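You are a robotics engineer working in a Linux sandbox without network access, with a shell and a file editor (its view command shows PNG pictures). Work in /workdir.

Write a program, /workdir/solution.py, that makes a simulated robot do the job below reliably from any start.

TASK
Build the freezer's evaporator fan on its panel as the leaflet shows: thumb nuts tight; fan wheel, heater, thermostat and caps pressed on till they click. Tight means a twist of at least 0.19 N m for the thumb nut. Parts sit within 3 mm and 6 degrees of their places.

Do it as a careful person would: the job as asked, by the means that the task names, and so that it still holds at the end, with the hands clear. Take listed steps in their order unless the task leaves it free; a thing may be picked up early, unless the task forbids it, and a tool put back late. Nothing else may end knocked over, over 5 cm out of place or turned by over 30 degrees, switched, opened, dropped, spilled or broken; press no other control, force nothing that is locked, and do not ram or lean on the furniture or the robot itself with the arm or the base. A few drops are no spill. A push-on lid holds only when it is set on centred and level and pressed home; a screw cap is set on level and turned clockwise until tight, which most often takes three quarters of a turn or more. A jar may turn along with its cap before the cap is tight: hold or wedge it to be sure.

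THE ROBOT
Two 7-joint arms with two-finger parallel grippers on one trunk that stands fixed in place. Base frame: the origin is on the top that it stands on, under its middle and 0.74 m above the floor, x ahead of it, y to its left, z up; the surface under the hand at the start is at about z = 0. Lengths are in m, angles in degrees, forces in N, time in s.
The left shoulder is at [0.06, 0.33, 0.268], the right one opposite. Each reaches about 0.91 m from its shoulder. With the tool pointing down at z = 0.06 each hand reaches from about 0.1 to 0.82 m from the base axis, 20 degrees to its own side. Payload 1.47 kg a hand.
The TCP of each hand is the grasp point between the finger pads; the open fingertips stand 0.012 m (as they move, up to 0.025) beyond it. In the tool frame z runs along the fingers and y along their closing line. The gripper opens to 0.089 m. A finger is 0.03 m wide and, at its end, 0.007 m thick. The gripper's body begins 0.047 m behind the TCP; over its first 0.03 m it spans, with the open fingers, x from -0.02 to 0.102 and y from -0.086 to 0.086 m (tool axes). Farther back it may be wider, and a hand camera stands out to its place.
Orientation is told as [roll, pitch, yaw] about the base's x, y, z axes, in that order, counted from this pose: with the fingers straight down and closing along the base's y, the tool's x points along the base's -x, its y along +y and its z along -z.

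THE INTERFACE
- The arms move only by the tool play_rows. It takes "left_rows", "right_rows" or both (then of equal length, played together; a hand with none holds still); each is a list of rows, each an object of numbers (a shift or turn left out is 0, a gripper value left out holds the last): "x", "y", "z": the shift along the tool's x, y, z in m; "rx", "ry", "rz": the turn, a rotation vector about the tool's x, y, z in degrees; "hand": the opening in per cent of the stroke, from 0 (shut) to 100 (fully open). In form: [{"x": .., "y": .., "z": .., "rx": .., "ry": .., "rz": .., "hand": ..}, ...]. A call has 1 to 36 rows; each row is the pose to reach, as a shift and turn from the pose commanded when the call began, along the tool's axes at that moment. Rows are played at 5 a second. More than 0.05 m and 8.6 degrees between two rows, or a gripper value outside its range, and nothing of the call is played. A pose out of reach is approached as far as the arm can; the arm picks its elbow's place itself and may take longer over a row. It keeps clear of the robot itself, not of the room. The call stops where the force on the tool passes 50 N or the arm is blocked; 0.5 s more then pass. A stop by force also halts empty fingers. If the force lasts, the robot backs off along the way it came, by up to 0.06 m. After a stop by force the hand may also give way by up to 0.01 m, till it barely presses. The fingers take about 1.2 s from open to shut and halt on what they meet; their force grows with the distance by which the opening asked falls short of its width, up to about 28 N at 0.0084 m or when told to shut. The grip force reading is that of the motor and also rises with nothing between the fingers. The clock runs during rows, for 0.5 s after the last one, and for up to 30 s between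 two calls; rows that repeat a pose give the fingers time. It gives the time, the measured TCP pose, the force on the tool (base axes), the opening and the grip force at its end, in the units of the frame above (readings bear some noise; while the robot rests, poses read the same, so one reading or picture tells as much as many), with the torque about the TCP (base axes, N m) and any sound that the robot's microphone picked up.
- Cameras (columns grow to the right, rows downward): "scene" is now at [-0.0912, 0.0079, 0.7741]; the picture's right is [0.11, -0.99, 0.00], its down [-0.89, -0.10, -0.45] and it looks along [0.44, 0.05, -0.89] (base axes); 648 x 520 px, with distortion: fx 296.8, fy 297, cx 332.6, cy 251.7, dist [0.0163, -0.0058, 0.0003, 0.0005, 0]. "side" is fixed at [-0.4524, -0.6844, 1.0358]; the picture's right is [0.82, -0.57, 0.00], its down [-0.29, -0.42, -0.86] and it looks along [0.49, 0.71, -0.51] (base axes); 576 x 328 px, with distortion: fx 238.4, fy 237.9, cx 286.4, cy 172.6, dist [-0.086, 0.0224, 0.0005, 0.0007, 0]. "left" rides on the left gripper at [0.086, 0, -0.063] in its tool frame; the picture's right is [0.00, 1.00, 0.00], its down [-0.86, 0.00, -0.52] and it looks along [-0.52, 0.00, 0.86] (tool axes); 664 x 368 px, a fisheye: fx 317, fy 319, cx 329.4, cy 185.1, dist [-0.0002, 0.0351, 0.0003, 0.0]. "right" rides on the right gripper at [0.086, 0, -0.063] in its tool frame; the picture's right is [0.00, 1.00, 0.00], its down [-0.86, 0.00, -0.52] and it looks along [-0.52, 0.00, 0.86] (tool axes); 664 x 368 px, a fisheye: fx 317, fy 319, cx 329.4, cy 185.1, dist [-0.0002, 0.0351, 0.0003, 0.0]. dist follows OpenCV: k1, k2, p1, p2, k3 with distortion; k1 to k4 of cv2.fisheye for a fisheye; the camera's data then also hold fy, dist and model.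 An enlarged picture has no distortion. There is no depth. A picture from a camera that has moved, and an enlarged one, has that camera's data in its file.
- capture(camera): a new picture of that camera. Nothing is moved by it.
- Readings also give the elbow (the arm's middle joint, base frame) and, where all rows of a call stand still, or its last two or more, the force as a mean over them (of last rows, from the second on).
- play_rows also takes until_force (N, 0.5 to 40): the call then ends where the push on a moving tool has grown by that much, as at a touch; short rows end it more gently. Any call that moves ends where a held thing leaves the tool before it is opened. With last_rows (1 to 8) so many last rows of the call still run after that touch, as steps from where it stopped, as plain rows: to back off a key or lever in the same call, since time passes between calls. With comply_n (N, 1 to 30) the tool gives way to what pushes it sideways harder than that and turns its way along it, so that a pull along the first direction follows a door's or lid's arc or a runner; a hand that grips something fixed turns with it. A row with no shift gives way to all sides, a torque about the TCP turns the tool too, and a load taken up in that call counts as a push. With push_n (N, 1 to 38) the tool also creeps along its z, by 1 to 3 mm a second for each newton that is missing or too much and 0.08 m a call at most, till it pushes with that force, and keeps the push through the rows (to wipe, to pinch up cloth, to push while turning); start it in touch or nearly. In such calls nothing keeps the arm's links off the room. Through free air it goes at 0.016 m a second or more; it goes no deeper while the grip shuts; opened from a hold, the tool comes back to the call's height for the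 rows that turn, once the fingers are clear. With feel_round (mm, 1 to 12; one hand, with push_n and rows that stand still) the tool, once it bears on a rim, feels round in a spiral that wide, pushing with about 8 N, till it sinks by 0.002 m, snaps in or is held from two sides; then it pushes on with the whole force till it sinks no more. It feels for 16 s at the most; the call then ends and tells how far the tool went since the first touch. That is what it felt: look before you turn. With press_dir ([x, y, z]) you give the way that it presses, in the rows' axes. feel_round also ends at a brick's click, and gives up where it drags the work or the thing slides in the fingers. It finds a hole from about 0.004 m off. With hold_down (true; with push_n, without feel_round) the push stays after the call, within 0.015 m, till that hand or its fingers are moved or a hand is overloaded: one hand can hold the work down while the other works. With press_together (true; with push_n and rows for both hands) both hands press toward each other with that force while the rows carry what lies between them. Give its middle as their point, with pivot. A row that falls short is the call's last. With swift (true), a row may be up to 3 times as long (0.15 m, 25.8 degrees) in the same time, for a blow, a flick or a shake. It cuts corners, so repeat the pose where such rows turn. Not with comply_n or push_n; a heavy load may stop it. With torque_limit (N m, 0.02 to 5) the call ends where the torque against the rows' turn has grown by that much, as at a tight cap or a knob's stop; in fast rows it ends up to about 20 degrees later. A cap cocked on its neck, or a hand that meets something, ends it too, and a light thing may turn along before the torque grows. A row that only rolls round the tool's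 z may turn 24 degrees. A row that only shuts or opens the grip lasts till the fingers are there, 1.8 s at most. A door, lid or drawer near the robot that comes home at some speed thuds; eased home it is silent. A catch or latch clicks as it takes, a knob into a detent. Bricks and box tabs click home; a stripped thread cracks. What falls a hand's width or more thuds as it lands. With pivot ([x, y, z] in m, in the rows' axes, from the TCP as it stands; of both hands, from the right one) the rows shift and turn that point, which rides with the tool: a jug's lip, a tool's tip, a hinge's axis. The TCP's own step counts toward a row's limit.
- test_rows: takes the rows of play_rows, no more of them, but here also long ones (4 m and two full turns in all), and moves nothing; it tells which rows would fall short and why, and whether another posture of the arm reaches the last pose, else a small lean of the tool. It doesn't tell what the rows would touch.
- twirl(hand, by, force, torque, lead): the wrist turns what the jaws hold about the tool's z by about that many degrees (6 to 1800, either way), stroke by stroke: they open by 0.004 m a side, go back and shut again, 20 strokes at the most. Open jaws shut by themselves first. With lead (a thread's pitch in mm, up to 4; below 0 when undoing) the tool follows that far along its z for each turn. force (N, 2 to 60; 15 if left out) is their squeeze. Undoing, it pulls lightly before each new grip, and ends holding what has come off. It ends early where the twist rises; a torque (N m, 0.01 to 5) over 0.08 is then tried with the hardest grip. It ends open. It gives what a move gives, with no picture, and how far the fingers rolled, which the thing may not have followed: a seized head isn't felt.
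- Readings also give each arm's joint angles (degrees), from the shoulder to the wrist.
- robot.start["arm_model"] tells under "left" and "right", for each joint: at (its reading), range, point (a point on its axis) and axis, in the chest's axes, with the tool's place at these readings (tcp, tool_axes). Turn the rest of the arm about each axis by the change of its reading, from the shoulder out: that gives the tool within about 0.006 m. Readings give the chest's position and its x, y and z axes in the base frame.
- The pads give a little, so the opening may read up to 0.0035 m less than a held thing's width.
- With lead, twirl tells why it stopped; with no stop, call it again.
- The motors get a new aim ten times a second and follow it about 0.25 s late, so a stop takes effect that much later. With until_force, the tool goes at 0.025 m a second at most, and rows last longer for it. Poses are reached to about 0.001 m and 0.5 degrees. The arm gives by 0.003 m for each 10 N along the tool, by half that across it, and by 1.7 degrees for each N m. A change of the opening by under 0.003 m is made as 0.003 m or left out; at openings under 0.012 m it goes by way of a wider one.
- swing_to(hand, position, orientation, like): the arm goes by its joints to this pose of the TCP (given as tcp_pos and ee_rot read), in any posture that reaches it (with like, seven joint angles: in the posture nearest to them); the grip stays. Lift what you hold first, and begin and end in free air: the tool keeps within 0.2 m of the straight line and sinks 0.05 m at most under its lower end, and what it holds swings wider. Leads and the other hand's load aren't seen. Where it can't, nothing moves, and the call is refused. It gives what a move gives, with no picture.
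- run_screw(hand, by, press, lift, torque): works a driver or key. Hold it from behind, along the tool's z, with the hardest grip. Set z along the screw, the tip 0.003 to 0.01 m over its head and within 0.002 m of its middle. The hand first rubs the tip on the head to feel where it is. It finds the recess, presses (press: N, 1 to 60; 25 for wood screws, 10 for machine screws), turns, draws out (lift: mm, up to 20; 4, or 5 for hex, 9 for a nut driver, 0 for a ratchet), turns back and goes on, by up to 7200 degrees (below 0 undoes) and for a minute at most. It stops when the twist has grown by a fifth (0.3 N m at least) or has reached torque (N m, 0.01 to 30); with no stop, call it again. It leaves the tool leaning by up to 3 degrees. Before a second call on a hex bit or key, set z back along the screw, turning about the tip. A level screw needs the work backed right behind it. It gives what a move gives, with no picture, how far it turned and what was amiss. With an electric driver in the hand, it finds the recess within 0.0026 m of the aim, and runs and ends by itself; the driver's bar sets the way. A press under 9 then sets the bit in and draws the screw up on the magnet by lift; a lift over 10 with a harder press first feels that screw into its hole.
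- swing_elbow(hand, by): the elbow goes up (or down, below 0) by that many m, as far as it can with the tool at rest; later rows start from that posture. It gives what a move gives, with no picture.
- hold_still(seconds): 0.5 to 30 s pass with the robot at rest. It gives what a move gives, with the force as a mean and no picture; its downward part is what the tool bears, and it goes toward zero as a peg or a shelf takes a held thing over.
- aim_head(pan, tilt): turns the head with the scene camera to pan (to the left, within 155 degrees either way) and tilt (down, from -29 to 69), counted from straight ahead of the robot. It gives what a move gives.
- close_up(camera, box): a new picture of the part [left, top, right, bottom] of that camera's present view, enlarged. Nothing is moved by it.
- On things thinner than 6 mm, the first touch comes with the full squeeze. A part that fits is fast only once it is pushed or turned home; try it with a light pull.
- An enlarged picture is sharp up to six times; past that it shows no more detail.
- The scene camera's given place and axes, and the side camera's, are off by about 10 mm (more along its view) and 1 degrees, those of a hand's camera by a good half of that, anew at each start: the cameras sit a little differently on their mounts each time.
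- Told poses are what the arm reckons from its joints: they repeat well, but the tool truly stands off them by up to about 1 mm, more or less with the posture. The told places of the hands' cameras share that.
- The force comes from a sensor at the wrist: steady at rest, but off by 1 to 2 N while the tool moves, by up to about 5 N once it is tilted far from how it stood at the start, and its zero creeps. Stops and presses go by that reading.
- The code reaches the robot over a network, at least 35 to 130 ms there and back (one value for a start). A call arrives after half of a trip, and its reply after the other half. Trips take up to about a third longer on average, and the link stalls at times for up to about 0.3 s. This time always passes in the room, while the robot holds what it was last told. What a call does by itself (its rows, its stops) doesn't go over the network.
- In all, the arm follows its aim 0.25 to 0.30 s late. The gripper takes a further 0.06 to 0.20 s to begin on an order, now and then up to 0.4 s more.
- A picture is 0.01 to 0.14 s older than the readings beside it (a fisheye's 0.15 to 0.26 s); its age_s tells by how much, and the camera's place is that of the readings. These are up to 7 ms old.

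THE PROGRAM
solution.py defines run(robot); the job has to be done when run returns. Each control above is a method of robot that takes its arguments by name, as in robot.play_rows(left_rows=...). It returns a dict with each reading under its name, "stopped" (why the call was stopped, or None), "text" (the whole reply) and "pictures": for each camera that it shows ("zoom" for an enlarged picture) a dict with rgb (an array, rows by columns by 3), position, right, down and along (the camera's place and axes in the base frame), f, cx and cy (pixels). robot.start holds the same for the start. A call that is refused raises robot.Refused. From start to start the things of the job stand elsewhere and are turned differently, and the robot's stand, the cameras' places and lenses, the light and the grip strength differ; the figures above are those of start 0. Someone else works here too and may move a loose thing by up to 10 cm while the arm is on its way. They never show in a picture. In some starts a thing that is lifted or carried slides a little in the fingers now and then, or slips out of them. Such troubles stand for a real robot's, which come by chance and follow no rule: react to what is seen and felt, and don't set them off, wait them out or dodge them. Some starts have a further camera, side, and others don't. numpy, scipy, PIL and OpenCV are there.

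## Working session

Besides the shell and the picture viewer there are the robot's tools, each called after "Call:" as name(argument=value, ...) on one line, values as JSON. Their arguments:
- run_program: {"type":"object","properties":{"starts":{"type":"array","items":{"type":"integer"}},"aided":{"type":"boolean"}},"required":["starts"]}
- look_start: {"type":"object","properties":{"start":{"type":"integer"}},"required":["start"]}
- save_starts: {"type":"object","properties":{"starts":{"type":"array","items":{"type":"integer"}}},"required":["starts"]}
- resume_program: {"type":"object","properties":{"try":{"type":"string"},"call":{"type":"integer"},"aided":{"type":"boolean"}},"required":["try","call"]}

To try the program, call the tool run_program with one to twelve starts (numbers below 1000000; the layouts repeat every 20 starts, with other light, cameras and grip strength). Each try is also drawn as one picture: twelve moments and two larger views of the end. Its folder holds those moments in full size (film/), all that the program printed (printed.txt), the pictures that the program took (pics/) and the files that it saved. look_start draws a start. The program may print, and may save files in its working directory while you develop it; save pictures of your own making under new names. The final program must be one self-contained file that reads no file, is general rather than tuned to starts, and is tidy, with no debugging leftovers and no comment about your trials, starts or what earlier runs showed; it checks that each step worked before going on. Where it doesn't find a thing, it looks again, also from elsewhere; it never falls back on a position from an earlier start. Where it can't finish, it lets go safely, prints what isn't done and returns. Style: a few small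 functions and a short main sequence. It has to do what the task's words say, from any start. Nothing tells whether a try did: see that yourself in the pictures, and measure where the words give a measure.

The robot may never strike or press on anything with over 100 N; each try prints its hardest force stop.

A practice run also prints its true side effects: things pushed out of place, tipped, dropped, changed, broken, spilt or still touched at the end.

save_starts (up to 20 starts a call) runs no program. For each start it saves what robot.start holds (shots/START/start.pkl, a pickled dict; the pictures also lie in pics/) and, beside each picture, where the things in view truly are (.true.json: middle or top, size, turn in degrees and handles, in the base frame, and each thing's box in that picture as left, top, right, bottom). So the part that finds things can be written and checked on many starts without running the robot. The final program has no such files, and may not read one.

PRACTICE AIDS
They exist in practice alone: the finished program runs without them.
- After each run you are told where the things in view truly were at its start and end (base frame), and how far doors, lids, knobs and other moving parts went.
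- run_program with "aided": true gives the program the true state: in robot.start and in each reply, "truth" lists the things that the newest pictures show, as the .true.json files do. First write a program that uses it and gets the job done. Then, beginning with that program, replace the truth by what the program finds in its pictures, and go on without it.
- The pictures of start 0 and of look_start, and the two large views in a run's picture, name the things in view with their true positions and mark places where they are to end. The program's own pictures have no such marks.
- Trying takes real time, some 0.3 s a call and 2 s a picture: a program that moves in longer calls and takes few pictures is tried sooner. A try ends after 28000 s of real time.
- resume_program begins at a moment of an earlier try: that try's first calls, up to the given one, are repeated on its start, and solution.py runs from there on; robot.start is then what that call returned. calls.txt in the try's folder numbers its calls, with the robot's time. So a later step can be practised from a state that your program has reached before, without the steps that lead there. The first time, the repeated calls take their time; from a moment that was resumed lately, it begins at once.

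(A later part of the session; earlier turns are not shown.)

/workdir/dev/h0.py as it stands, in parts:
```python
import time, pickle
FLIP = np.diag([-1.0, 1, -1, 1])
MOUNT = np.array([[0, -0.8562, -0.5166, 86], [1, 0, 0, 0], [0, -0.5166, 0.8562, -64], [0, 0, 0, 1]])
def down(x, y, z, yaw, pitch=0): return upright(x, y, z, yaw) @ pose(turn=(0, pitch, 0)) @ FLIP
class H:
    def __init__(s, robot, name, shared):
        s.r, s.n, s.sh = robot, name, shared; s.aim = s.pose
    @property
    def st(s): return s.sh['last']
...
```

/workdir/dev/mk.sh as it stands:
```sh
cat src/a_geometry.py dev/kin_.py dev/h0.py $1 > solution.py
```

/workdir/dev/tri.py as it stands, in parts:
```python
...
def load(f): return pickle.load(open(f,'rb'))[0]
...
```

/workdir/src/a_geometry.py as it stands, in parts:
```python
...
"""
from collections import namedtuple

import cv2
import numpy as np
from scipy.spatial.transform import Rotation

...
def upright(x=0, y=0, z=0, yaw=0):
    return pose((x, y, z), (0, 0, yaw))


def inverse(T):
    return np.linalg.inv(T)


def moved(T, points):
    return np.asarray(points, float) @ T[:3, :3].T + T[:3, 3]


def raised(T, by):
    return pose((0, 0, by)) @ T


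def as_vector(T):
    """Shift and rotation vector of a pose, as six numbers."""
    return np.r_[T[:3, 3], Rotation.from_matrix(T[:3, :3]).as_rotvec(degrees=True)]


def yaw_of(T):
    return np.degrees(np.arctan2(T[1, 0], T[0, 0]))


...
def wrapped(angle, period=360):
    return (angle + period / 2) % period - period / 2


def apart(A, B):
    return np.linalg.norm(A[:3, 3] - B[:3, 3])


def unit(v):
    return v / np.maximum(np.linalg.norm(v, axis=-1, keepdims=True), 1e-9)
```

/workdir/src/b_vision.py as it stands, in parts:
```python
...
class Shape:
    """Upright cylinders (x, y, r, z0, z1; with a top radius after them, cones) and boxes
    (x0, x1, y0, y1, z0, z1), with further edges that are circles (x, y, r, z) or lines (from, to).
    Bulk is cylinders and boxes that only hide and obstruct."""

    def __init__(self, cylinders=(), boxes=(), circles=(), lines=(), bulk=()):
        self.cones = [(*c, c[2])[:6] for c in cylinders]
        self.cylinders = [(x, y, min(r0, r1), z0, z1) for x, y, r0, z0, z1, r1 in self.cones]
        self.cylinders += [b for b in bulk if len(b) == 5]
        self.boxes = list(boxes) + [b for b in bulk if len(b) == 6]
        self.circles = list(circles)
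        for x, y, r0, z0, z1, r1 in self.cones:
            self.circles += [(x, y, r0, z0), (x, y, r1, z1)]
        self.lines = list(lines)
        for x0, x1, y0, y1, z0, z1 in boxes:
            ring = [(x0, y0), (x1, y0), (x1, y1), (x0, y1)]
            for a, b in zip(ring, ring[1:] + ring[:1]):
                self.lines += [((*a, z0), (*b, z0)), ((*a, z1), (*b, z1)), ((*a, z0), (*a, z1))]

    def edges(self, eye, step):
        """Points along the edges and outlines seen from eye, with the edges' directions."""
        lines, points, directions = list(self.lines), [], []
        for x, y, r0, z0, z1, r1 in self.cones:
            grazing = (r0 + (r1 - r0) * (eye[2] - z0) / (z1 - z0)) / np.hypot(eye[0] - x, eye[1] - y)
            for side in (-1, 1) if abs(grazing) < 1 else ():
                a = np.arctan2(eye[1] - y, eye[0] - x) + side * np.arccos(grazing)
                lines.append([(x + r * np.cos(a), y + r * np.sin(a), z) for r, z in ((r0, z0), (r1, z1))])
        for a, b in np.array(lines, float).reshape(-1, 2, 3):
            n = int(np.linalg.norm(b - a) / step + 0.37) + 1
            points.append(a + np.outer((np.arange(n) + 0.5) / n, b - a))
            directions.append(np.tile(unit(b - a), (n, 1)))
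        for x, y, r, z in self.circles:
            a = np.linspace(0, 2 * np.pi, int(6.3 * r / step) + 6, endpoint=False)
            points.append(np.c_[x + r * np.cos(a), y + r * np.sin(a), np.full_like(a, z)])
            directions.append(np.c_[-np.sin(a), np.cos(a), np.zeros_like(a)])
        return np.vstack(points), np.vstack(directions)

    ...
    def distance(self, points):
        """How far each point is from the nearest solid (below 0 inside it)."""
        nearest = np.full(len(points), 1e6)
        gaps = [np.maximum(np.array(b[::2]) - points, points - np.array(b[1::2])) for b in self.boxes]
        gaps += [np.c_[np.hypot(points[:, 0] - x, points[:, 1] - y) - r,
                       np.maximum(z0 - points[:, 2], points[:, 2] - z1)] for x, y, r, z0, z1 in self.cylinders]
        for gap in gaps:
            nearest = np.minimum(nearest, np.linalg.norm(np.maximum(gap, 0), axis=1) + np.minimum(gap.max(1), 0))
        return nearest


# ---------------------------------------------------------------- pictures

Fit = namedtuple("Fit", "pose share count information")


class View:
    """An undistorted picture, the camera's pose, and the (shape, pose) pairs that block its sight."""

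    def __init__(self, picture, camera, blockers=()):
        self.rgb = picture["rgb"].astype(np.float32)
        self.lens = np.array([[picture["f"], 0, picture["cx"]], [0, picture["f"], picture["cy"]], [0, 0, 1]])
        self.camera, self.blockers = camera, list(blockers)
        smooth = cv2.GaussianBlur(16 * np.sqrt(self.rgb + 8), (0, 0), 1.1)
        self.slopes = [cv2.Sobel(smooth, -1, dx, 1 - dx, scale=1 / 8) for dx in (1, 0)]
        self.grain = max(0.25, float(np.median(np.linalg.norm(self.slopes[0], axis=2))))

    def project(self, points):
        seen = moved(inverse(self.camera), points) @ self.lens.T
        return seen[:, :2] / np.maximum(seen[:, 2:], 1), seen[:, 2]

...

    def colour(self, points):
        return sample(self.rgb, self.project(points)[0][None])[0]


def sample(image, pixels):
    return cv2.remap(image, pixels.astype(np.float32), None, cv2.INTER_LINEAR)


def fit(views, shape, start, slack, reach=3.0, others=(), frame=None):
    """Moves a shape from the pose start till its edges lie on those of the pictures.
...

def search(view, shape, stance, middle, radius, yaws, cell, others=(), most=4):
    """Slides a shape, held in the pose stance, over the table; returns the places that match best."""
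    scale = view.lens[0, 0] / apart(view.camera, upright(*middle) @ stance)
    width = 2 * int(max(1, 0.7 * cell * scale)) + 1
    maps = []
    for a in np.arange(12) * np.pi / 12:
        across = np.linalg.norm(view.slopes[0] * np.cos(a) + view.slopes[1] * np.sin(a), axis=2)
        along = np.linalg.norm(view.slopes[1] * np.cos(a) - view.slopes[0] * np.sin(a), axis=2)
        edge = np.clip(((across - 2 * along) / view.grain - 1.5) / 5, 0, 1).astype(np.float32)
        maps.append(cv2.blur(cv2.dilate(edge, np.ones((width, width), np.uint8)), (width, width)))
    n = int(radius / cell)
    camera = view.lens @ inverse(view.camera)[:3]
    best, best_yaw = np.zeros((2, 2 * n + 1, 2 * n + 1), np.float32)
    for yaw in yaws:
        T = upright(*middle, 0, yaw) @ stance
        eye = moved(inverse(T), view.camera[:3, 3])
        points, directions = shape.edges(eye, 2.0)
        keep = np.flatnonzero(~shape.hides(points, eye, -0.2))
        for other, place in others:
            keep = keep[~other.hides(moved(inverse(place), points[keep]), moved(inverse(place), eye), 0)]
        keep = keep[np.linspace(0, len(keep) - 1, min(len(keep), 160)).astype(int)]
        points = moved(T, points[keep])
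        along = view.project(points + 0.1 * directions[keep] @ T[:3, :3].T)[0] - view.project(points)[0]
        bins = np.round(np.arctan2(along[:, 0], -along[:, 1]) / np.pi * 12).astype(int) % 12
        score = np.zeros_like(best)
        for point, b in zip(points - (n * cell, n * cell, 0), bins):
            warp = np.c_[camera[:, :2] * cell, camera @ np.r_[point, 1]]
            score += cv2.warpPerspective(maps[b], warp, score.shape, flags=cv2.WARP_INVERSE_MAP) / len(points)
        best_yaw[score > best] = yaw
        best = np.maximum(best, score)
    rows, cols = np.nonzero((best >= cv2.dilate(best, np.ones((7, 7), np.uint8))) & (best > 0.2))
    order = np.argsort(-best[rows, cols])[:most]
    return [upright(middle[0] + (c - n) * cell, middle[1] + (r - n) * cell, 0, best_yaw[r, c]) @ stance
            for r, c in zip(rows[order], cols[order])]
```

View /workdir/viz/leaf1.png

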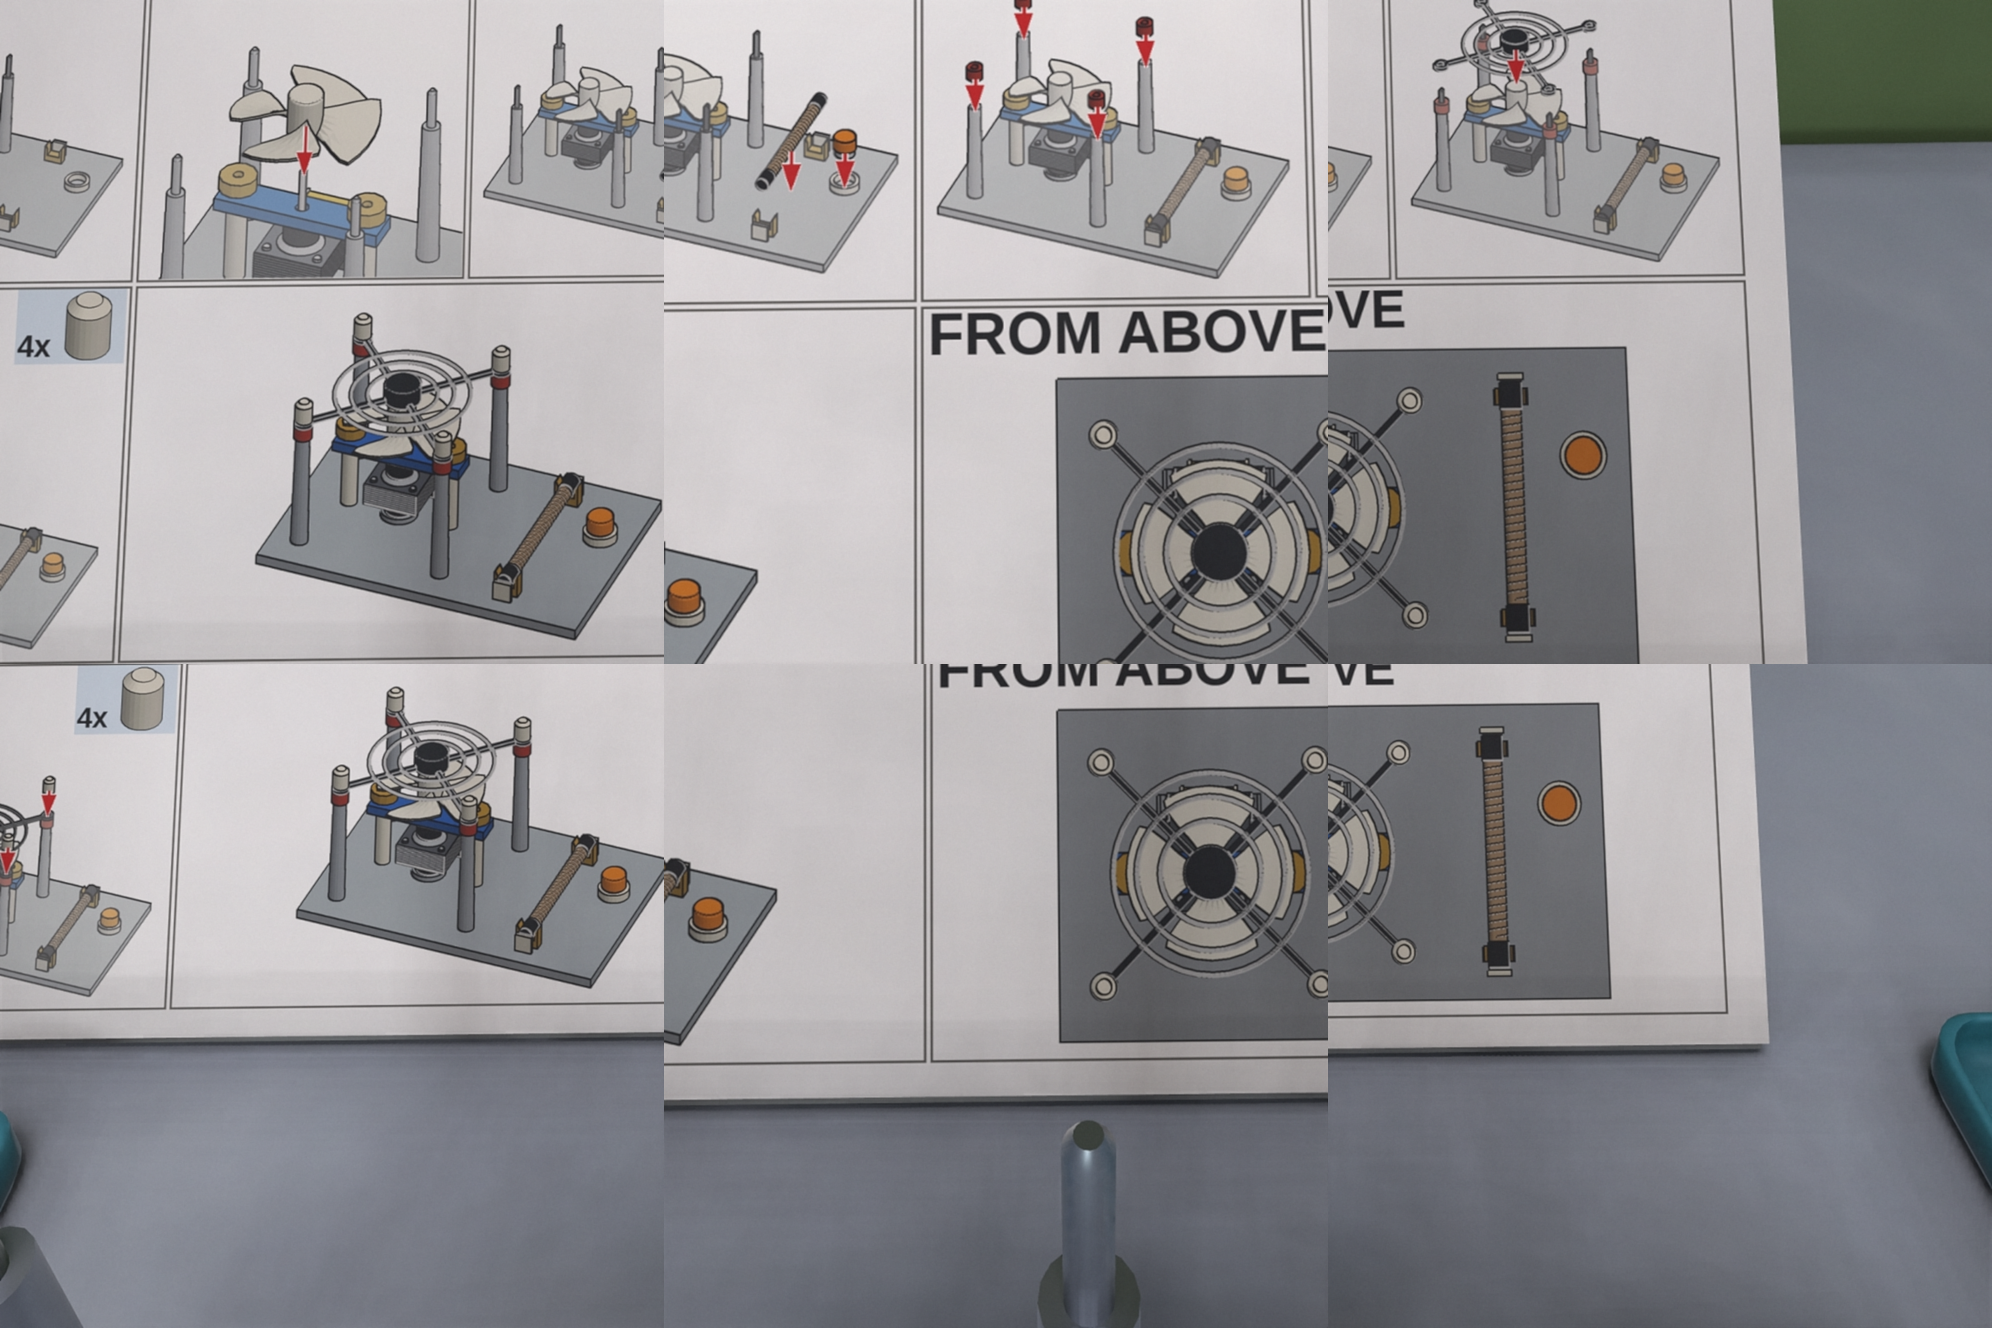

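```bash
cd /workdir; head -8 runs/006_start3/calls.txt | cut -c1-220; ls runs/006_start3/pics | head -5; python3 - <<'E'
import pickle,numpy as np
np.set_printoptions(precision=3,suppress=True,linewidth=200)
for k in (0,5,11):
    s=pickle.load(open(f'shots/{k}/start.pkl','rb'))
    print(s['arm_model']['left'] if k==0 else '', s['chest position'], s['left_tcp_pos'], s['right_tcp_pos'],s['left_ee_rot'], s['right_ee_rot'])
for k in range(20):
    s=pickle.load(open(f'shots/{k}/start.pkl','rb')); print(k,s['left_tcp_pos'], s['right_tcp_pos'],s['left_joint angles'],s['right_joint angles'][0])
print(pickle.load(open('dev/th2.pkl','rb'))[0])
E
```

```text
1 3.3 s swing_to
2 6.6 s swing_to
3 7.0 s close_up
4 8.1 s play_rows
5 8.5 s close_up
6 9.6 s play_rows
7 10.1 s close_up
8 11.2 s play_rows
000_left.json
000_left.png
000_right.json
000_right.png
000_scene.json
{'at': [-77.31, -36.18, 1.97, 131.12, 1.16, 85.03, 104.24], 'range': [[-175.0, 175.0], [-116.0, 118.0], [-175.0, 175.0], [-3.0, 181.0], [-175.0, 175.0], [-95.0, 178.0], [-175.0, 175.0]], 'point': [[0.06, 0.33, 0.0], [0.06, 0.33, 0.0], [0.022, 0.1613, 0.2365], [0.0331, 0.2022, 0.2675], [0.1198, 0.5391, 0.3151], [0.1198, 0.5391, 0.3151], [0.1384, 0.6128, 0.2181]], 'axis': [[0.0, 0.0, -1.0], [-0.9756, 0.2197, 0.0], [0.1297, 0.5759, -0.8072], [-0.9689, 0.2466, 0.0203], [-0.244, -0.9659, 0.0864], [-0.9695, 0.245, 0.0001], [0.0, -0.0003, 1.0]], 'slides': [False, False, False, False, False, False, False], 'tcp': [0.1384, 0.6129, 0.0683], 'tool_axes': [[-1.0, -0.0011, 0.0], [-0.0011, 1.0, 0.0003], [0.0, 0.0003, -1.0]]} [-0.0, 0.0001, 0.268] [0.1386, 0.6128, 0.336] [0.3899, -0.0365, 0.2796] [0.0, 0.0, 0.1] [0.0, 0.0, 0.0]
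 [0.0001, -0.0001, 0.2679] [0.4449, 0.3574, 0.3528] [0.4612, -0.0422, 0.2622] [0.1, 0.0, 0.0] [-0.1, 0.0, 0.0]
 [0.0001, -0.0002, 0.2678] [0.3791, 0.2648, 0.339] [0.4615, -0.019, 0.3296] [0.1, 0.1, -0.2] [-0.2, -0.2, 0.3]
0 [0.1386, 0.6128, 0.336] [0.3899, -0.0365, 0.2796] [-77.3, -36.2, 2.0, 131.1, 1.2, 85.0, 104.2] 37.3
1 [0.3387, 0.3143, 0.3563] [0.4927, -0.0771, 0.3535] [89.9, -69.2, -38.5, 124.4, -39.4, 113.6, -124.3] 10.7
2 [0.4246, 0.3238, 0.2677] [0.3873, -0.0553, 0.3401] [-57.8, -34.9, 47.5, 130.5, 25.8, 76.2, 157.6] 77.7
3 [0.388, 0.2523, 0.2858] [0.4488, -0.1128, 0.2828] [79.7, -47.6, -47.3, 131.4, -33.4, 86.0, -134.0] 32.6
4 [0.3357, 0.2025, 0.3503] [0.3804, -0.0948, 0.3048] [67.7, -40.5, -28.3, 126.5, -18.0, 90.4, -134.8] 46.2
5 [0.4449, 0.3574, 0.3528] [0.4612, -0.0422, 0.2622] [-60.7, -27.1, 43.6, 113.8, 18.3, 86.7, 158.5] 26.8
6 [0.4295, 0.3783, 0.2793] [0.4619, -0.0271, 0.2997] [58.0, -37.1, -51.4, 127.2, -28.7, 79.5, -161.3] 27.7
7 [0.3946, 0.3328, 0.328] [0.3884, -0.0546, 0.3146] [75.7, -53.5, -47.1, 123.9, -36.4, 97.1, -142.1] 35.9
8 [0.3771, 0.2681, 0.2923] [0.4619, -0.0247, 0.3203] [49.5, -36.3, -29.5, 134.0, -17.3, 79.1, -151.7] 27.9
9 [0.3453, 0.3083, 0.3516] [0.523, -0.0222, 0.2513] [55.4, -47.1, -31.2, 127.9, -22.3, 94.4, -148.7] 11.8
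10 [0.4534, 0.356, 0.2776] [0.5063, -0.1063, 0.2789] [-57.8, -24.6, 46.0, 124.7, 18.2, 73.7, 160.2] 5.5
11 [0.3791, 0.2648, 0.339] [0.4615, -0.019, 0.3296] [39.3, -32.1, -20.3, 126.0, -10.7, 84.8, -157.3] 26.4
12 [0.3944, 0.3056, 0.2944] [0.3868, -0.0623, 0.2921] [63.0, -42.4, -43.0, 130.7, -27.6, 83.9, -148.4] 37.3
13 [0.4249, 0.385, 0.3107] [0.3871, -0.0611, 0.3173] [-50.6, -26.9, 33.8, 124.2, 14.8, 78.9, 157.4] 37.8
14 [0.3691, 0.2796, 0.3165] [0.452, -0.0996, 0.2514] [73.1, -50.2, -41.6, 129.8, -30.5, 91.8, -137.4] 26.1
15 [0.3929, 0.2461, 0.2888] [0.3853, -0.0713, 0.3066] [80.0, -45.5, -47.6, 130.1, -32.1, 85.2, -134.4] 41.0
16 [0.3785, 0.2661, 0.3531] [0.4812, -0.0987, 0.2671] [82.4, -49.9, -42.9, 121.5, -31.9, 98.0, -133.5] 24.2
17 [0.4006, 0.4696, 0.3066] [0.4622, -0.019, 0.2575] [-44.6, -23.0, 18.5, 125.3, 7.3, 76.7, 150.8] 20.7
18 [0.3864, 0.2542, 0.3114] [0.3882, -0.0461, 0.3335] [51.3, -33.3, -29.1, 129.2, -15.7, 81.0, -151.2] 37.0
19 [0.3663, 0.3779, 0.3534] [0.3898, 0.0381, 0.3146] [-39.4, -35.6, 21.1, 125.6, 12.0, 88.2, 157.6] 43.8
{'L': np.float64(144.07073839719277), 'L0': np.float64(143.64528654312653), 'W': np.float64(94.29161568947433), 'H': np.float64(10.781035608568976), 'cx': -55, 'px': 64, 'pr': np.float64(7.40287591056736), 'pr1': np.float64(5.938924131870438), 'psh': np.float64(115.18335162496177), 'pin': np.float64(2.9705079802884433), 'pin1': np.float64(142.31463077472557), 'tipr': np.float64(1.640349643503101), 'tip': 145, 'sx': np.float64(46.03253348076598), 'sr': np.float64(2.97538895974441), 's1': np.float64(85.98223630712677), 's2': np.float64(87.33628397494614), 'sr2': np.float64(1.8668471062178664), 'ri': np.float64(12.614239896118717), 'ro': np.float64(15.935726925691512), 'rz': np.float64(15.623191499114288), 'kx': np.float64(116.21940716501406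), 'ky': np.float64(30.033217790207278), 'ki': np.float64(10.326523609886218), 'ko': np.float64(14.519816263944065), 'kz': np.float64(18.493160951996074), 'rx': np.float64(25.289672638983603), 'ry0': np.float64(30.148273568663395), 'ry1': np.float64(45.91989647275206), 'rz1': np.float64(24.0806825908008), 'hx': np.float64(72.07937939091143), 'hw': np.float64(7.851612990787898), 'hy0': np.float64(76.46127756315629), 'hy1': np.float64(80.00865422734465), 'hz': np.float64(27.152068058159443), 'H2': 9.9, 'cw': np.float64(10.403442988825107), 'cy0': np.float64(61.192895017809526), 'cy1': np.float64(71.15284835634326), 'cz': np.float64(11.520070626928105), 'gx': np.float64(30.967965850346104), 'gy0': np.float64(31.20392655750273), 'gy1': np.float64(44.8541268236443), 'gz': np.float64(38.522354573723824), 'ct': np.float64(30.98175541483437)}
```

```bash
cd /workdir; python3 - <<'E'
s=open('src/b_vision.py').read()
s=s.replace('''    (x0, x1, y0, y1, z0, z1), with further edges that are circles (x, y, r, z) or lines (from, to).
    Bulk is cylinders and boxes that only hide and obstruct."""

    def __init__(self, cylinders=(), boxes=(), circles=(), lines=(), bulk=()):''','''    (x0, x1, y0, y1, z0, z1), with further edges that are circles (x, y, r, z), lines (from, to) or
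    wire hoops (r, z, wire radius). Bulk is cylinders and boxes that only hide and obstruct."""

    def __init__(self, cylinders=(), boxes=(), circles=(), lines=(), hoops=(), bulk=()):''')
s=s.replace('''        self.circles = list(circles)
''','''        self.circles, self.hoops = list(circles), list(hoops)
''')
s=s.replace('''        for x, y, r, z in self.circles:
            a = np.linspace(0, 2 * np.pi, int(6.3 * r / step) + 6, endpoint=False)
            points.append(np.c_[x + r * np.cos(a), y + r * np.sin(a), np.full_like(a, z)])
            directions.append(np.c_[-np.sin(a), np.cos(a), np.zeros_like(a)])
''','''        wires = [(0, 0, r, z, side * wire) for r, z, wire in self.hoops for side in (-1, 1)]
        for x, y, r, z, wire in [(*circle, 0) for circle in self.circles] + wires:
            a = np.linspace(0, 2 * np.pi, int(6.3 * r / step) + 6, endpoint=False)
            ring = np.c_[x + r * np.cos(a), y + r * np.sin(a), np.full_like(a, z)]
            directions.append(np.c_[-np.sin(a), np.cos(a), np.zeros_like(a)])
            points.append(ring + wire * unit(np.cross(directions[-1], eye - ring)) if wire else ring)
''')
s=s.replace('''        return nearest


# ---------------------------------------------------------------- pictures''','''        return nearest


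class Lying(Shape):
    """A shape whose cylinders lie along y instead of standing."""
    SWAP = [0, 2, 1]

    def edges(self, eye, step):
        return tuple(a[:, self.SWAP] for a in super().edges(eye[self.SWAP], step))

    def hides(self, points, eye, grow):
        return super().hides(points[:, self.SWAP], eye[self.SWAP], grow)

    def distance(self, points):
        return super().distance(points[:, self.SWAP])


# ---------------------------------------------------------------- pictures''')
i=s.index('def search(')
s=s[:i]+'''def search(view, shape, stance, middle, radius, yaws, cell, others=(), most=4):
    """Slides a shape, held in the pose stance, over the table; returns the best (score, pose) pairs."""
    scale = view.lens[0, 0] / apart(view.camera, upright(*middle) @ stance)
    maps = view.edge_maps(2 * int(max(1, 0.7 * cell * scale)) + 1)
    n = int(radius / cell) + 1
    camera = view.lens @ inverse(view.camera)[:3]
    best, best_yaw = np.zeros((2, 2 * n + 1, 2 * n + 1), np.float32)
    for yaw in yaws:
        T = upright(*middle, 0, yaw) @ stance
        eye = moved(inverse(T), view.camera[:3, 3])
        points, directions = shape.edges(eye, max(2, cell))
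        keep = np.flatnonzero(~shape.hides(points, eye, -0.2))
        for other, place in others:
            keep = keep[~other.hides(moved(inverse(place), points[keep]), moved(inverse(place), eye), 0)]
        keep = keep[np.linspace(0, len(keep) - 1, min(len(keep), 120)).astype(int)]
        points = moved(T, points[keep])
        along = view.project(points + 0.1 * directions[keep] @ T[:3, :3].T)[0] - view.project(points)[0]
        bins = np.round(np.arctan2(along[:, 0], -along[:, 1]) / np.pi * 12).astype(int) % 12
        score, warp = np.zeros_like(best), np.c_[camera[:, :2] * cell, np.zeros(3)]
        for warp[:, 2], b in zip((points - (n * cell, n * cell, 0)) @ camera[:, :3].T + camera[:, 3], bins):
            score += cv2.warpPerspective(maps[b], warp, score.shape, flags=cv2.WARP_INVERSE_MAP)
        score /= len(points)
        best_yaw[score > best] = yaw
        best = np.maximum(best, score)
    rows, cols = np.nonzero((best >= cv2.dilate(best, np.ones((7, 7), np.uint8))) & (best > 0.2))
    order = np.argsort(-best[rows, cols])[:most]
    return [(best[r, c], upright(middle[0] + (c - n) * cell, middle[1] + (r - n) * cell, 0, best_yaw[r, c]) @ stance)
            for r, c in zip(rows[order], cols[order])]
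'''
s=s.replace('''    def colour(self, points):
        return sample(self.rgb, self.project(points)[0][None])[0]
''','''    def edge_maps(self, width):
        """For each of twelve directions, a picture of where such edges are, spread by width pixels."""
        if width not in self.maps:
            self.maps[width] = []
            for a in np.arange(12) * np.pi / 12:
                c, s = float(np.cos(a)), float(np.sin(a))
                across = np.linalg.norm(self.slopes[0] * c + self.slopes[1] * s, axis=2)
                along = np.linalg.norm(self.slopes[1] * c - self.slopes[0] * s, axis=2)
                edge = np.clip(((across - 2 * along) / self.grain - 1.5) / 5, 0, 1)
                self.maps[width].append(cv2.blur(cv2.dilate(edge, np.ones((width, width), np.uint8)), (width, width)))
        return self.maps[width]

    def colour(self, points):
        return np.median(sample(self.rgb, self.project(points)[0][None])[0], axis=0)
''')
s=s.replace("self.camera, self.blockers = camera, list(blockers)","self.camera, self.blockers, self.maps = camera, list(blockers), {}")
open('src/b_vision.py','w').write(s)
s=open('src/a_geometry.py').read()
s=s.replace('''from collections import namedtuple

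import cv2
import numpy as np
''','''import time
from collections import namedtuple
from dataclasses import dataclass

import cv2
import numpy as np
from scipy.optimize import least_squares
''')
open('src/a_geometry.py','w').write(s)
E
cat > src/c_parts.py <<'E'


# ---------------------------------------------------------------- the panel and its parts

# The panel's frame lies under the fan's axis; its x points to the heater, its y to the motor's coil.
PILLARS = [(x, y) for x in (-64, 64) for y in (-64, 64)]
STUDS = [(-46, 0), (46, 0)]
SIDES = (-1, 1)
PLATE = (-89, 199, -94.3, 94.3, 0, 10)


def panel_shape(with_outline):
    def strip(x, y0, y1, z0, z1):
        return [((x, y0, z0), (x, y0, z1)), ((x, y0, z1), (x, y1, z1)), ((x, y1, z1), (x, y1, z0))]

    guides = [line for s in SIDES for line in strip(31 * s, 31.2, 44.9, 10.5, 38.5)]
    clips = [line for a in SIDES for b in SIDES for line in strip(127 + 10.4 * a, 61.2 * b, 71.2 * b, 12, 31)]
    return Shape(
        cylinders=[(*p, 7.4, 10.5, 115.2, 5.95) for p in PILLARS] + [(*p, 3, 115.2, 142.3) for p in PILLARS]
        + [(*p, 3, 10.5, 86) for p in STUDS] + [(0, 0, 16, 10.5, 15.6), (171.2, 30, 14.5, 10.5, 18.5)],
        boxes=[(-25.3, 25.3, 30.1, 45.9, 10.5, 24.1), (119.2, 134.8, 76.5, 80, 10.5, 27.2),
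               (119.2, 134.8, -80, -76.5, 10.5, 27.2)] + [PLATE] * with_outline,
        circles=[(0, 0, 12.6, 15.6), (171.2, 30, 10.3, 18.5)] + [(*p, 1.65, 145) for p in PILLARS]
        + [(*p, 1.85, 87.3) for p in STUDS],
        lines=guides + clips,
        bulk=[PLATE, (25.5, 30.5, 31.5, 44.5, 10, 35), (-30.5, -25.5, 31.5, 44.5, 10, 35),
              (118, 136, 61.5, 71, 10, 24), (118, 136, -71, -61.5, 10, 24)])


def tube(radius, height, bore):
    return Shape([(0, 0, radius, 0, height)], circles=[(0, 0, bore, height)])


def wheel_shape():
    outline = [(11.8, -25.7, 3), (35, -35.6, 3), (44, -35.9, 3)] + [(50, 32.8 * k, 10 + 7 * k) for k in np.linspace(-1, 1, 7)]
    outline += [(44, 35.9, 17), (35, 35.6, 17), (11.8, 25.7, 17)]
    blades = [[moved(upright(yaw=a + blade), (r, 0, z)) for r, a, z in outline] for blade in range(0, 360, 90)]
    return Shape([(0, 0, 11.8, 16, 29)], lines=[line for b in blades for line in zip(b, b[1:])], bulk=[(0, 0, 49, 0, 2.5)])


PANEL, PANEL_DETAILS = panel_shape(True), panel_shape(False)


@dataclass(eq=False)
class Part:
    name: str
    shape: Shape
    colour: str
    patch: tuple          # radius and height of a circle that has this colour
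    size: float           # the radius that takes it all in
    width: float          # between the fingers
    tips: tuple           # where the fingertips go
    period: int = 0       # the turn after which it looks the same; 0 if round
    round_grip: bool = True   # else the fingers close along its y, or its x if that is its width
    rest: float = 0       # how high its origin is over the surface that it waits on
    across: int = 0       # the tool's turn against it where the grip isn't round


SPACER = Part("spacer", tube(7, 56, 3.5), "white", (5.3, 56), 7, 14, (0, 0, 32))
BUSH = Part("bush", tube(12, 14, 4.85), "black", (8.5, 14), 12, 24, (0, 0, 6))
NUT = Part("thumb nut", tube(12.7, 14, 3.25), "gold", (8, 14), 13, 25.5, (0, 0, 4))
GROMMET = Part("grommet", tube(8, 12, 3.5), "red", (5.8, 12), 8, 16, (0, 0, 2))
CAP = Part("cap", Shape([(0, 0, 7.5, 0, 16), (0, 0, 7.4, 16, 19, 4.5)]), "white", (2.5, 19), 7.5, 15, (0, 0, 3))
THERMOSTAT = Part("thermostat", Shape([(0, 0, 10, 0, 7.5), (0, 0, 11.45, 7.5, 19.5)]), "orange", (6, 20), 11.5, 23, (0, 0, 9.5))
WHEEL = Part("fan wheel", wheel_shape(), "white", (6, 30), 50, 23.6, (0, 0, 19), 90)
GUARD = Part("guard", Shape([(0, 0, 15.1, 0, 16)] + [(*p, 8, 0, 4) for p in PILLARS], circles=[(*p, 3.7, 4) for p in PILLARS],
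                            hoops=[(r, 4.5, 1.25) for r in (29.4, 43.4, 57.4)]), "black", (8, 16), 99, 30, (0, 0, 7), 90)
STRAP = Part("strap", Shape(boxes=[(-58, 58, -12, 12, 0, 9.5)], circles=[(0, 0, 4.4, 9.5)] + [(*p, 3.65, 9.5) for p in STUDS]),
             "blue", (8, 9.5), 59, 24, (0, 0, 2), 180, False)
HEATER = Part("heater", Lying([(0, 0, 6.1, -58, 58), (0, 0, 6.9, 58, 74.7), (0, 0, 6.9, -74.7, -58)]),
              "tan", (2.5, 5.5), 75, 12, (0, 0, -5), 180, False, rest=7, across=90)
MOTOR = Part("motor", Shape([(0, 0, 16, 33, 37, 12), (0, 0, 4.5, 37, 46), (0, 0, 2.45, 47, 89.5)],
                            [(-24, 24, -22, 24.3, 13.5, 32.8), (17, 23.9, 24.3, 45.8, 13.3, 32.7), (-23.9, -17, 24.3, 45.8, 13.3, 32.7),
                             (15, 17, 24.5, 50, 9.2, 36.8), (-17, -15, 24.5, 50, 9.2, 36.8)],
                            bulk=[(-15, 15, 26, 47, 11, 35), (0, 0, 12, 9, 13), (0, 0, 4.5, 0, 9)]),
             "any", (8, 37), 55, 72, (0, 14, 16), 360, False, rest=3)

COLOURS = {
    "any": lambda r, g, b: True,
    "white": lambda r, g, b: min(r, g, b) > 0.72 * max(r, g, b) and g > 70,
    "black": lambda r, g, b: min(r, g, b) > 0.6 * max(r, g, b) - 8,
    "gold": lambda r, g, b: b < 0.75 * g and 0.7 * g < r < 1.5 * g,
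    "red": lambda r, g, b: r > 1.4 * max(g, b),
    "orange": lambda r, g, b: r > 1.1 * g > 1.2 * b,
    "blue": lambda r, g, b: b > 1.25 * r and b > 1.1 * g,
    "tan": lambda r, g, b: r > 0.95 * b,
}

# The leaflet's steps: a part, its seat on the panel, the height at which it meets the panel, what holds it.
Step = namedtuple("Step", "part seat entry hold", defaults=["nothing"])
STEPS = [
    *[Step(SPACER, upright(*p, 10), 87.3) for p in STUDS],
    Step(BUSH, upright(0, 0, 10), 15.6),
    Step(MOTOR, upright(0, 0, 15), 25.5),
    Step(BUSH, upright(0, 0, 52), 106),
    Step(STRAP, upright(0, 0, 66), 87.3),
    *[Step(NUT, upright(*p, 75), 87.3, "thread") for p in STUDS],
    Step(WHEEL, upright(0, 0, 88), 106, "click"),
    Step(THERMOSTAT, upright(171.2, 30, 10.5), 18.5, "click"),
    Step(HEATER, upright(127, 0, 22), 36, "click"),
    *[Step(GROMMET, upright(*p, 115), 145) for p in PILLARS],
    Step(GUARD, upright(0, 0, 127), 145),
    *[Step(CAP, upright(*p, 131), 145, "click") for p in PILLARS],
]
E
cat > src/d_hand.py <<'E'


# ---------------------------------------------------------------- the arms

CARRY = 245   # the TCP's height when it travels
DOWN = np.diag([-1.0, 1, -1, 1])   # the tool's axes with the fingers straight down
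MOUNT = np.array([[0, -0.8562, -0.5166, 86], [1, 0, 0, 0], [0, -0.5166, 0.8562, -64], [0, 0, 0, 1]])
JOINT_RANGE = np.array([[-175, 175], [-116, 118], [-175, 175], [-3, 181], [-175, 175], [-95, 178], [-175, 175]])


def finger_length(gap):
    """How far the fingertips stand beyond the TCP."""
    return np.sqrt(55 ** 2 - (gap / 2 - 9) ** 2) - 30


def gripper(gap):
    """The gripper's bulk in the tool frame."""
    g, tip = gap / 2, finger_length(gap)
    finger = [(-15, 15, g, g + thick, tip - upper, tip - lower)
              for lower, upper, thick in ((0, 10, 9), (10, 28, 15), (28, 44, 22), (44, 56, 29), (56, 100, max(41, 55 - g)))]
    other = [(x0, x1, -y1, -y0, z0, z1) for x0, x1, y0, y1, z0, z1 in finger]
    body = [(-22, 22, -48, 48, -75, -48), (-50, 38, -45, 45, -125, -75), (38, 70, -12, 12, -100, -70), (70, 102, -14, 14, -85, -48)]
    return finger + other + body


def postures(side, T, wrist):
    """Joint angles that give the tool pose T; at wrist = 0 the wrist is on the shoulder's side of the tool."""
    def about_y(a):
        return pose(turn=(0, np.degrees(a), 0))[:3, :3]

    upper, fore = np.array([52.5, 0, 293]), np.array([-77.4, 0, 342.5])
    shoulder, axis = np.array([60, 330 * side, 268]), T[:3, 2]
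    outward = (T[:3, 3] - shoulder) * (1, 1, 0)
    outward = unit(outward - axis * (outward @ axis))
    offset = np.cos(np.radians(wrist)) * outward + np.sin(np.radians(wrist)) * np.cross(outward, axis)
    span = T[:3, 3] - 246.8 * axis - 76 * offset - shoulder
    bend = (span @ span - upper @ upper - fore @ fore) / (2 * np.linalg.norm(upper) * np.linalg.norm(fore))
    q4 = np.arccos(np.clip(bend, -1, 1)) + np.arctan2(upper[0], upper[2]) - np.arctan2(fore[0], fore[2])
    local = about_y(-q4) @ upper + fore
    cosine = local[2] / np.hypot(span @ axis, span @ offset)
    if max(abs(bend), abs(cosine)) >= 1:
        return []
    found, R6 = [], np.c_[-offset, np.cross(offset, axis), axis]
    for elbow in SIDES:
        a = np.arctan2(span @ offset, span @ axis) + elbow * np.arccos(cosine)
        forearm = np.cos(a) * axis + np.sin(a) * offset
        normal = (span - local[2] * forearm) / local[0]
        R4 = np.c_[normal, np.cross(forearm, normal), forearm]
        R3, M, N = R4 @ about_y(-q4), R4.T @ R6, R6.T @ T[:3, :3]
        for s in SIDES:
            q = np.degrees([np.arctan2(s * R3[1, 2], s * R3[0, 2]), s * np.arccos(np.clip(R3[2, 2], -1, 1)),
                            np.arctan2(s * R3[2, 1], -s * R3[2, 0]), q4, np.arctan2(-M[0, 1], M[1, 1]),
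                            np.arctan2(-M[2, 0], M[2, 2]), np.arctan2(-N[1, 0], -N[0, 0])])
            q[::2] *= -side
            if np.all(q > JOINT_RANGE[:, 0] + 7) and np.all(q < JOINT_RANGE[:, 1] - 7):
                found.append(q)
    return sorted(found, key=lambda q: abs(q[2]))


class Hand:
    """One arm with its gripper and camera."""

    def __init__(self, robot, name):
        self.robot, self.name, self.side = robot, name, 1 if name == "left" else -1
        self.reply, self.mount = robot.start, MOUNT
        self.part = self.held = None   # what it holds, and that part's pose in the tool frame
        self.parked = False

    def call(self, control, **arguments):
        """Runs a control; returns why it was stopped, or None."""
        self.reply = getattr(self.robot, control)(**arguments)
        return self.reply["stopped"]

    def read(self, key):
        return np.array(self.reply[f"{self.name}_{key}"])

    @property
    def pose(self):
        turn = Rotation.from_euler("xyz", self.read("ee_rot"), degrees=True)
        return pose(1000 * self.read("tcp_pos"), turn.as_rotvec(degrees=True)) @ DOWN

    @property
    def gap(self):
        return 1000 * float(self.read("finger_gap"))

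    def reach(self, T):
        """How far a pose is from this arm's shoulder, seen from above."""
        return np.hypot(T[0, 3] - 60, T[1, 3] - 330 * self.side)

    def rows(self, goal, step=40.0):
        way = as_vector(inverse(self.pose) @ goal)
        n = min(35, int(max(np.linalg.norm(way[:3]) / step, np.linalg.norm(way[3:5]) / 6, abs(way[5]) / 6)) + 1)
        way[:3] /= 1000
        rows = [dict(zip(("x", "y", "z", "rx", "ry", "rz"), (way * min(k, n) / n).tolist())) for k in range(1, n + 2)]
        return {f"{self.name}_rows": rows}

    def move(self, goal, step=40.0, **options):
        return self.call("play_rows", **self.rows(goal, step), **options)

    def lift(self, by, step=40.0, **options):
        return self.move(raised(self.pose, by), step, **options)

    def can_move(self, goal):
        return "short" not in self.robot.test_rows(**self.rows(goal))["text"]

    def open(self, gap):
        self.call("play_rows", **{f"{self.name}_rows": [{"hand": min(100.0, gap / 0.889)}]})

    def swing(self, goal, wrist=0):
        """Goes to a pose through free air; tells whether it got there."""
        options = postures(self.side, goal, wrist)
        if not options:
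            return False
        turn = Rotation.from_matrix((goal @ DOWN)[:3, :3]).as_euler("xyz", degrees=True)
        try:
            self.call("swing_to", hand=self.name, position=(goal[:3, 3] / 1000).tolist(), orientation=turn.tolist(),
                      like=options[0].tolist())
        except self.robot.Refused:
            return False
        self.parked = False
        return apart(self.pose, goal) < 5

    def look(self, middle=None, size=None):
        """An enlarged picture of so many mm round a point, or of as much as one takes in."""
        time.sleep(0.2)
        camera, centre, half = self.pose @ self.mount, np.array([329.4, 185.1]), 184
        if middle is not None:
            p = moved(inverse(camera), middle)
            centre = centre + 318 * np.arctan2(np.hypot(*p[:2]), p[2]) * unit(p[:2])
            half = np.clip(318 * np.arctan(size / 2 / np.linalg.norm(p)), 50, 184)
        centre = np.clip(centre, half, np.array([664, 368]) - half)
        box = [int(v) for v in np.r_[centre - half, centre + half]]
        picture = self.robot.close_up(camera=self.name, box=box)["pictures"]["zoom"]
        gap = max(self.gap, self.part.width) if self.part else self.gap
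        return View(picture, camera, [(Shape(bulk=gripper(gap)[:10]), self.pose)])
E
cat > src/e_bench.py <<'E'


# ---------------------------------------------------------------- finding things

TRAY = 4   # the height of the trays' floors
LOOKOUTS = [(300, 350), (300, -290), (280, 470), (330, -170), (330, 220), (230, -380), (400, 400), (420, -330),
            (400, 30), (220, 150), (220, -100)]


@dataclass(eq=False)
class Thing:
    part: Part
    pose: np.ndarray


class Bench:
    """What is known of the work: the panel's pose, the steps done, and the loose parts."""

    def __init__(self):
        self.panel, self.done, self.loose = None, [], []

    def mounted(self):
        return [(step.part.shape, self.panel @ step.seat) for step in self.done]

    def solids(self, but=None):
        loose = [(thing.part.shape, thing.pose) for thing in self.loose if thing is not but]
        return [(PANEL, self.panel)] + self.mounted() + loose

    def missing(self):
        """The kinds of parts of which fewer are known than are still needed."""
        needed = [step.part for step in STEPS[len(self.done):]]
        known = [thing.part for thing in self.loose]
        return [part for part in dict.fromkeys(needed) if known.count(part) < needed.count(part)]


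def level(T):
    return upright(*T[:2, 3], 0, yaw_of(T))


def fit_panel(view, bench, start, rough, others=()):
    """The panel's pose in a picture, or None if it isn't near start."""
    def others_at(T):
        return [(step.part.shape, T @ step.seat) for step in bench.done] + list(others)

    if rough:
        start = fit([view], PANEL, level(start), (8, 8, rough, 0.5, 0.5, 3), 6, others_at(start)).pose
    found = fit([view], PANEL_DETAILS, start, (1.5, 1.5, 1, 0.25, 0.25, 0.5), 1.5, others_at(start), raised(start, 80))
    return found.pose if found.share > 0.45 and found.count > 80 else None


def search_panel(view, bench, middle, radius, others=()):
    mounted = [(step.part.shape, step.seat) for step in bench.done]
    for _, start in search(view, PANEL, np.eye(4), middle, radius, range(0, 360, 3), 4, mounted):
        found = fit_panel(view, bench, start, 4, others)
        if found is not None:
            return found


def hover(hand, x, y, z=CARRY, prefer=180):
    """Brings the hand over a place, with its camera turned about the way that is preferred."""
    yaws = sorted(range(0, 360, 15), key=lambda yaw: abs(wrapped(yaw - prefer)))
    return any(hand.swing(upright(x, y, z, yaw) @ DOWN) for yaw in yaws)


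def find_panel(hand, bench):
    for x, y, yaw in ((310, 70, 90), (310, 70, 270), (310, 170, 180), (310, -30, 180), (400, 70, 90), (240, 70, 270)):
        if hover(hand, x, y, 320, yaw):
            found = search_panel(hand.look(), bench, (x, y), 220)
            if found is not None:
                bench.panel = found
                return
    raise Trouble("the panel was not found")


def calibrate(hand, bench):
    """Finds how the camera sits on the hand, from pictures of the panel while the wrist turns."""
    x, y = bench.panel[:2, 3]
    outward = np.degrees(np.arctan2(y - 330 * hand.side, x - 60))
    seen = []
    for turn in (45, 135, 225, 315):
        goal = upright(x, y, CARRY, outward + turn) @ DOWN
        hand.move(goal) if seen else hand.swing(goal)
        view = hand.look()
        found = fit_panel(view, bench, bench.panel, 4)
        found = search_panel(view, bench, (x, y), 130) if found is None else found
        if found is not None:
            seen.append((hand.pose, inverse(view.camera) @ found))
    if len(seen) < 3:
        raise Trouble("the panel could not be measured")

    def errors(v):
        panel = pose((*v[6:8], 0), v[8:11]) @ level(bench.panel)
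        mount = pose(v[:3], v[3:6]) @ MOUNT
        wrong = [as_vector(inverse(raised(panel, 80)) @ tool @ mount @ raised_own(T)) for tool, T in seen]
        return np.r_[(np.array(wrong) / (0.2, 0.2, 0.3, 0.06, 0.06, 0.06)).ravel(), v[:6] / (5, 5, 5, 0.6, 0.6, 0.6)]
E
echo
```

```text
(no output)
```

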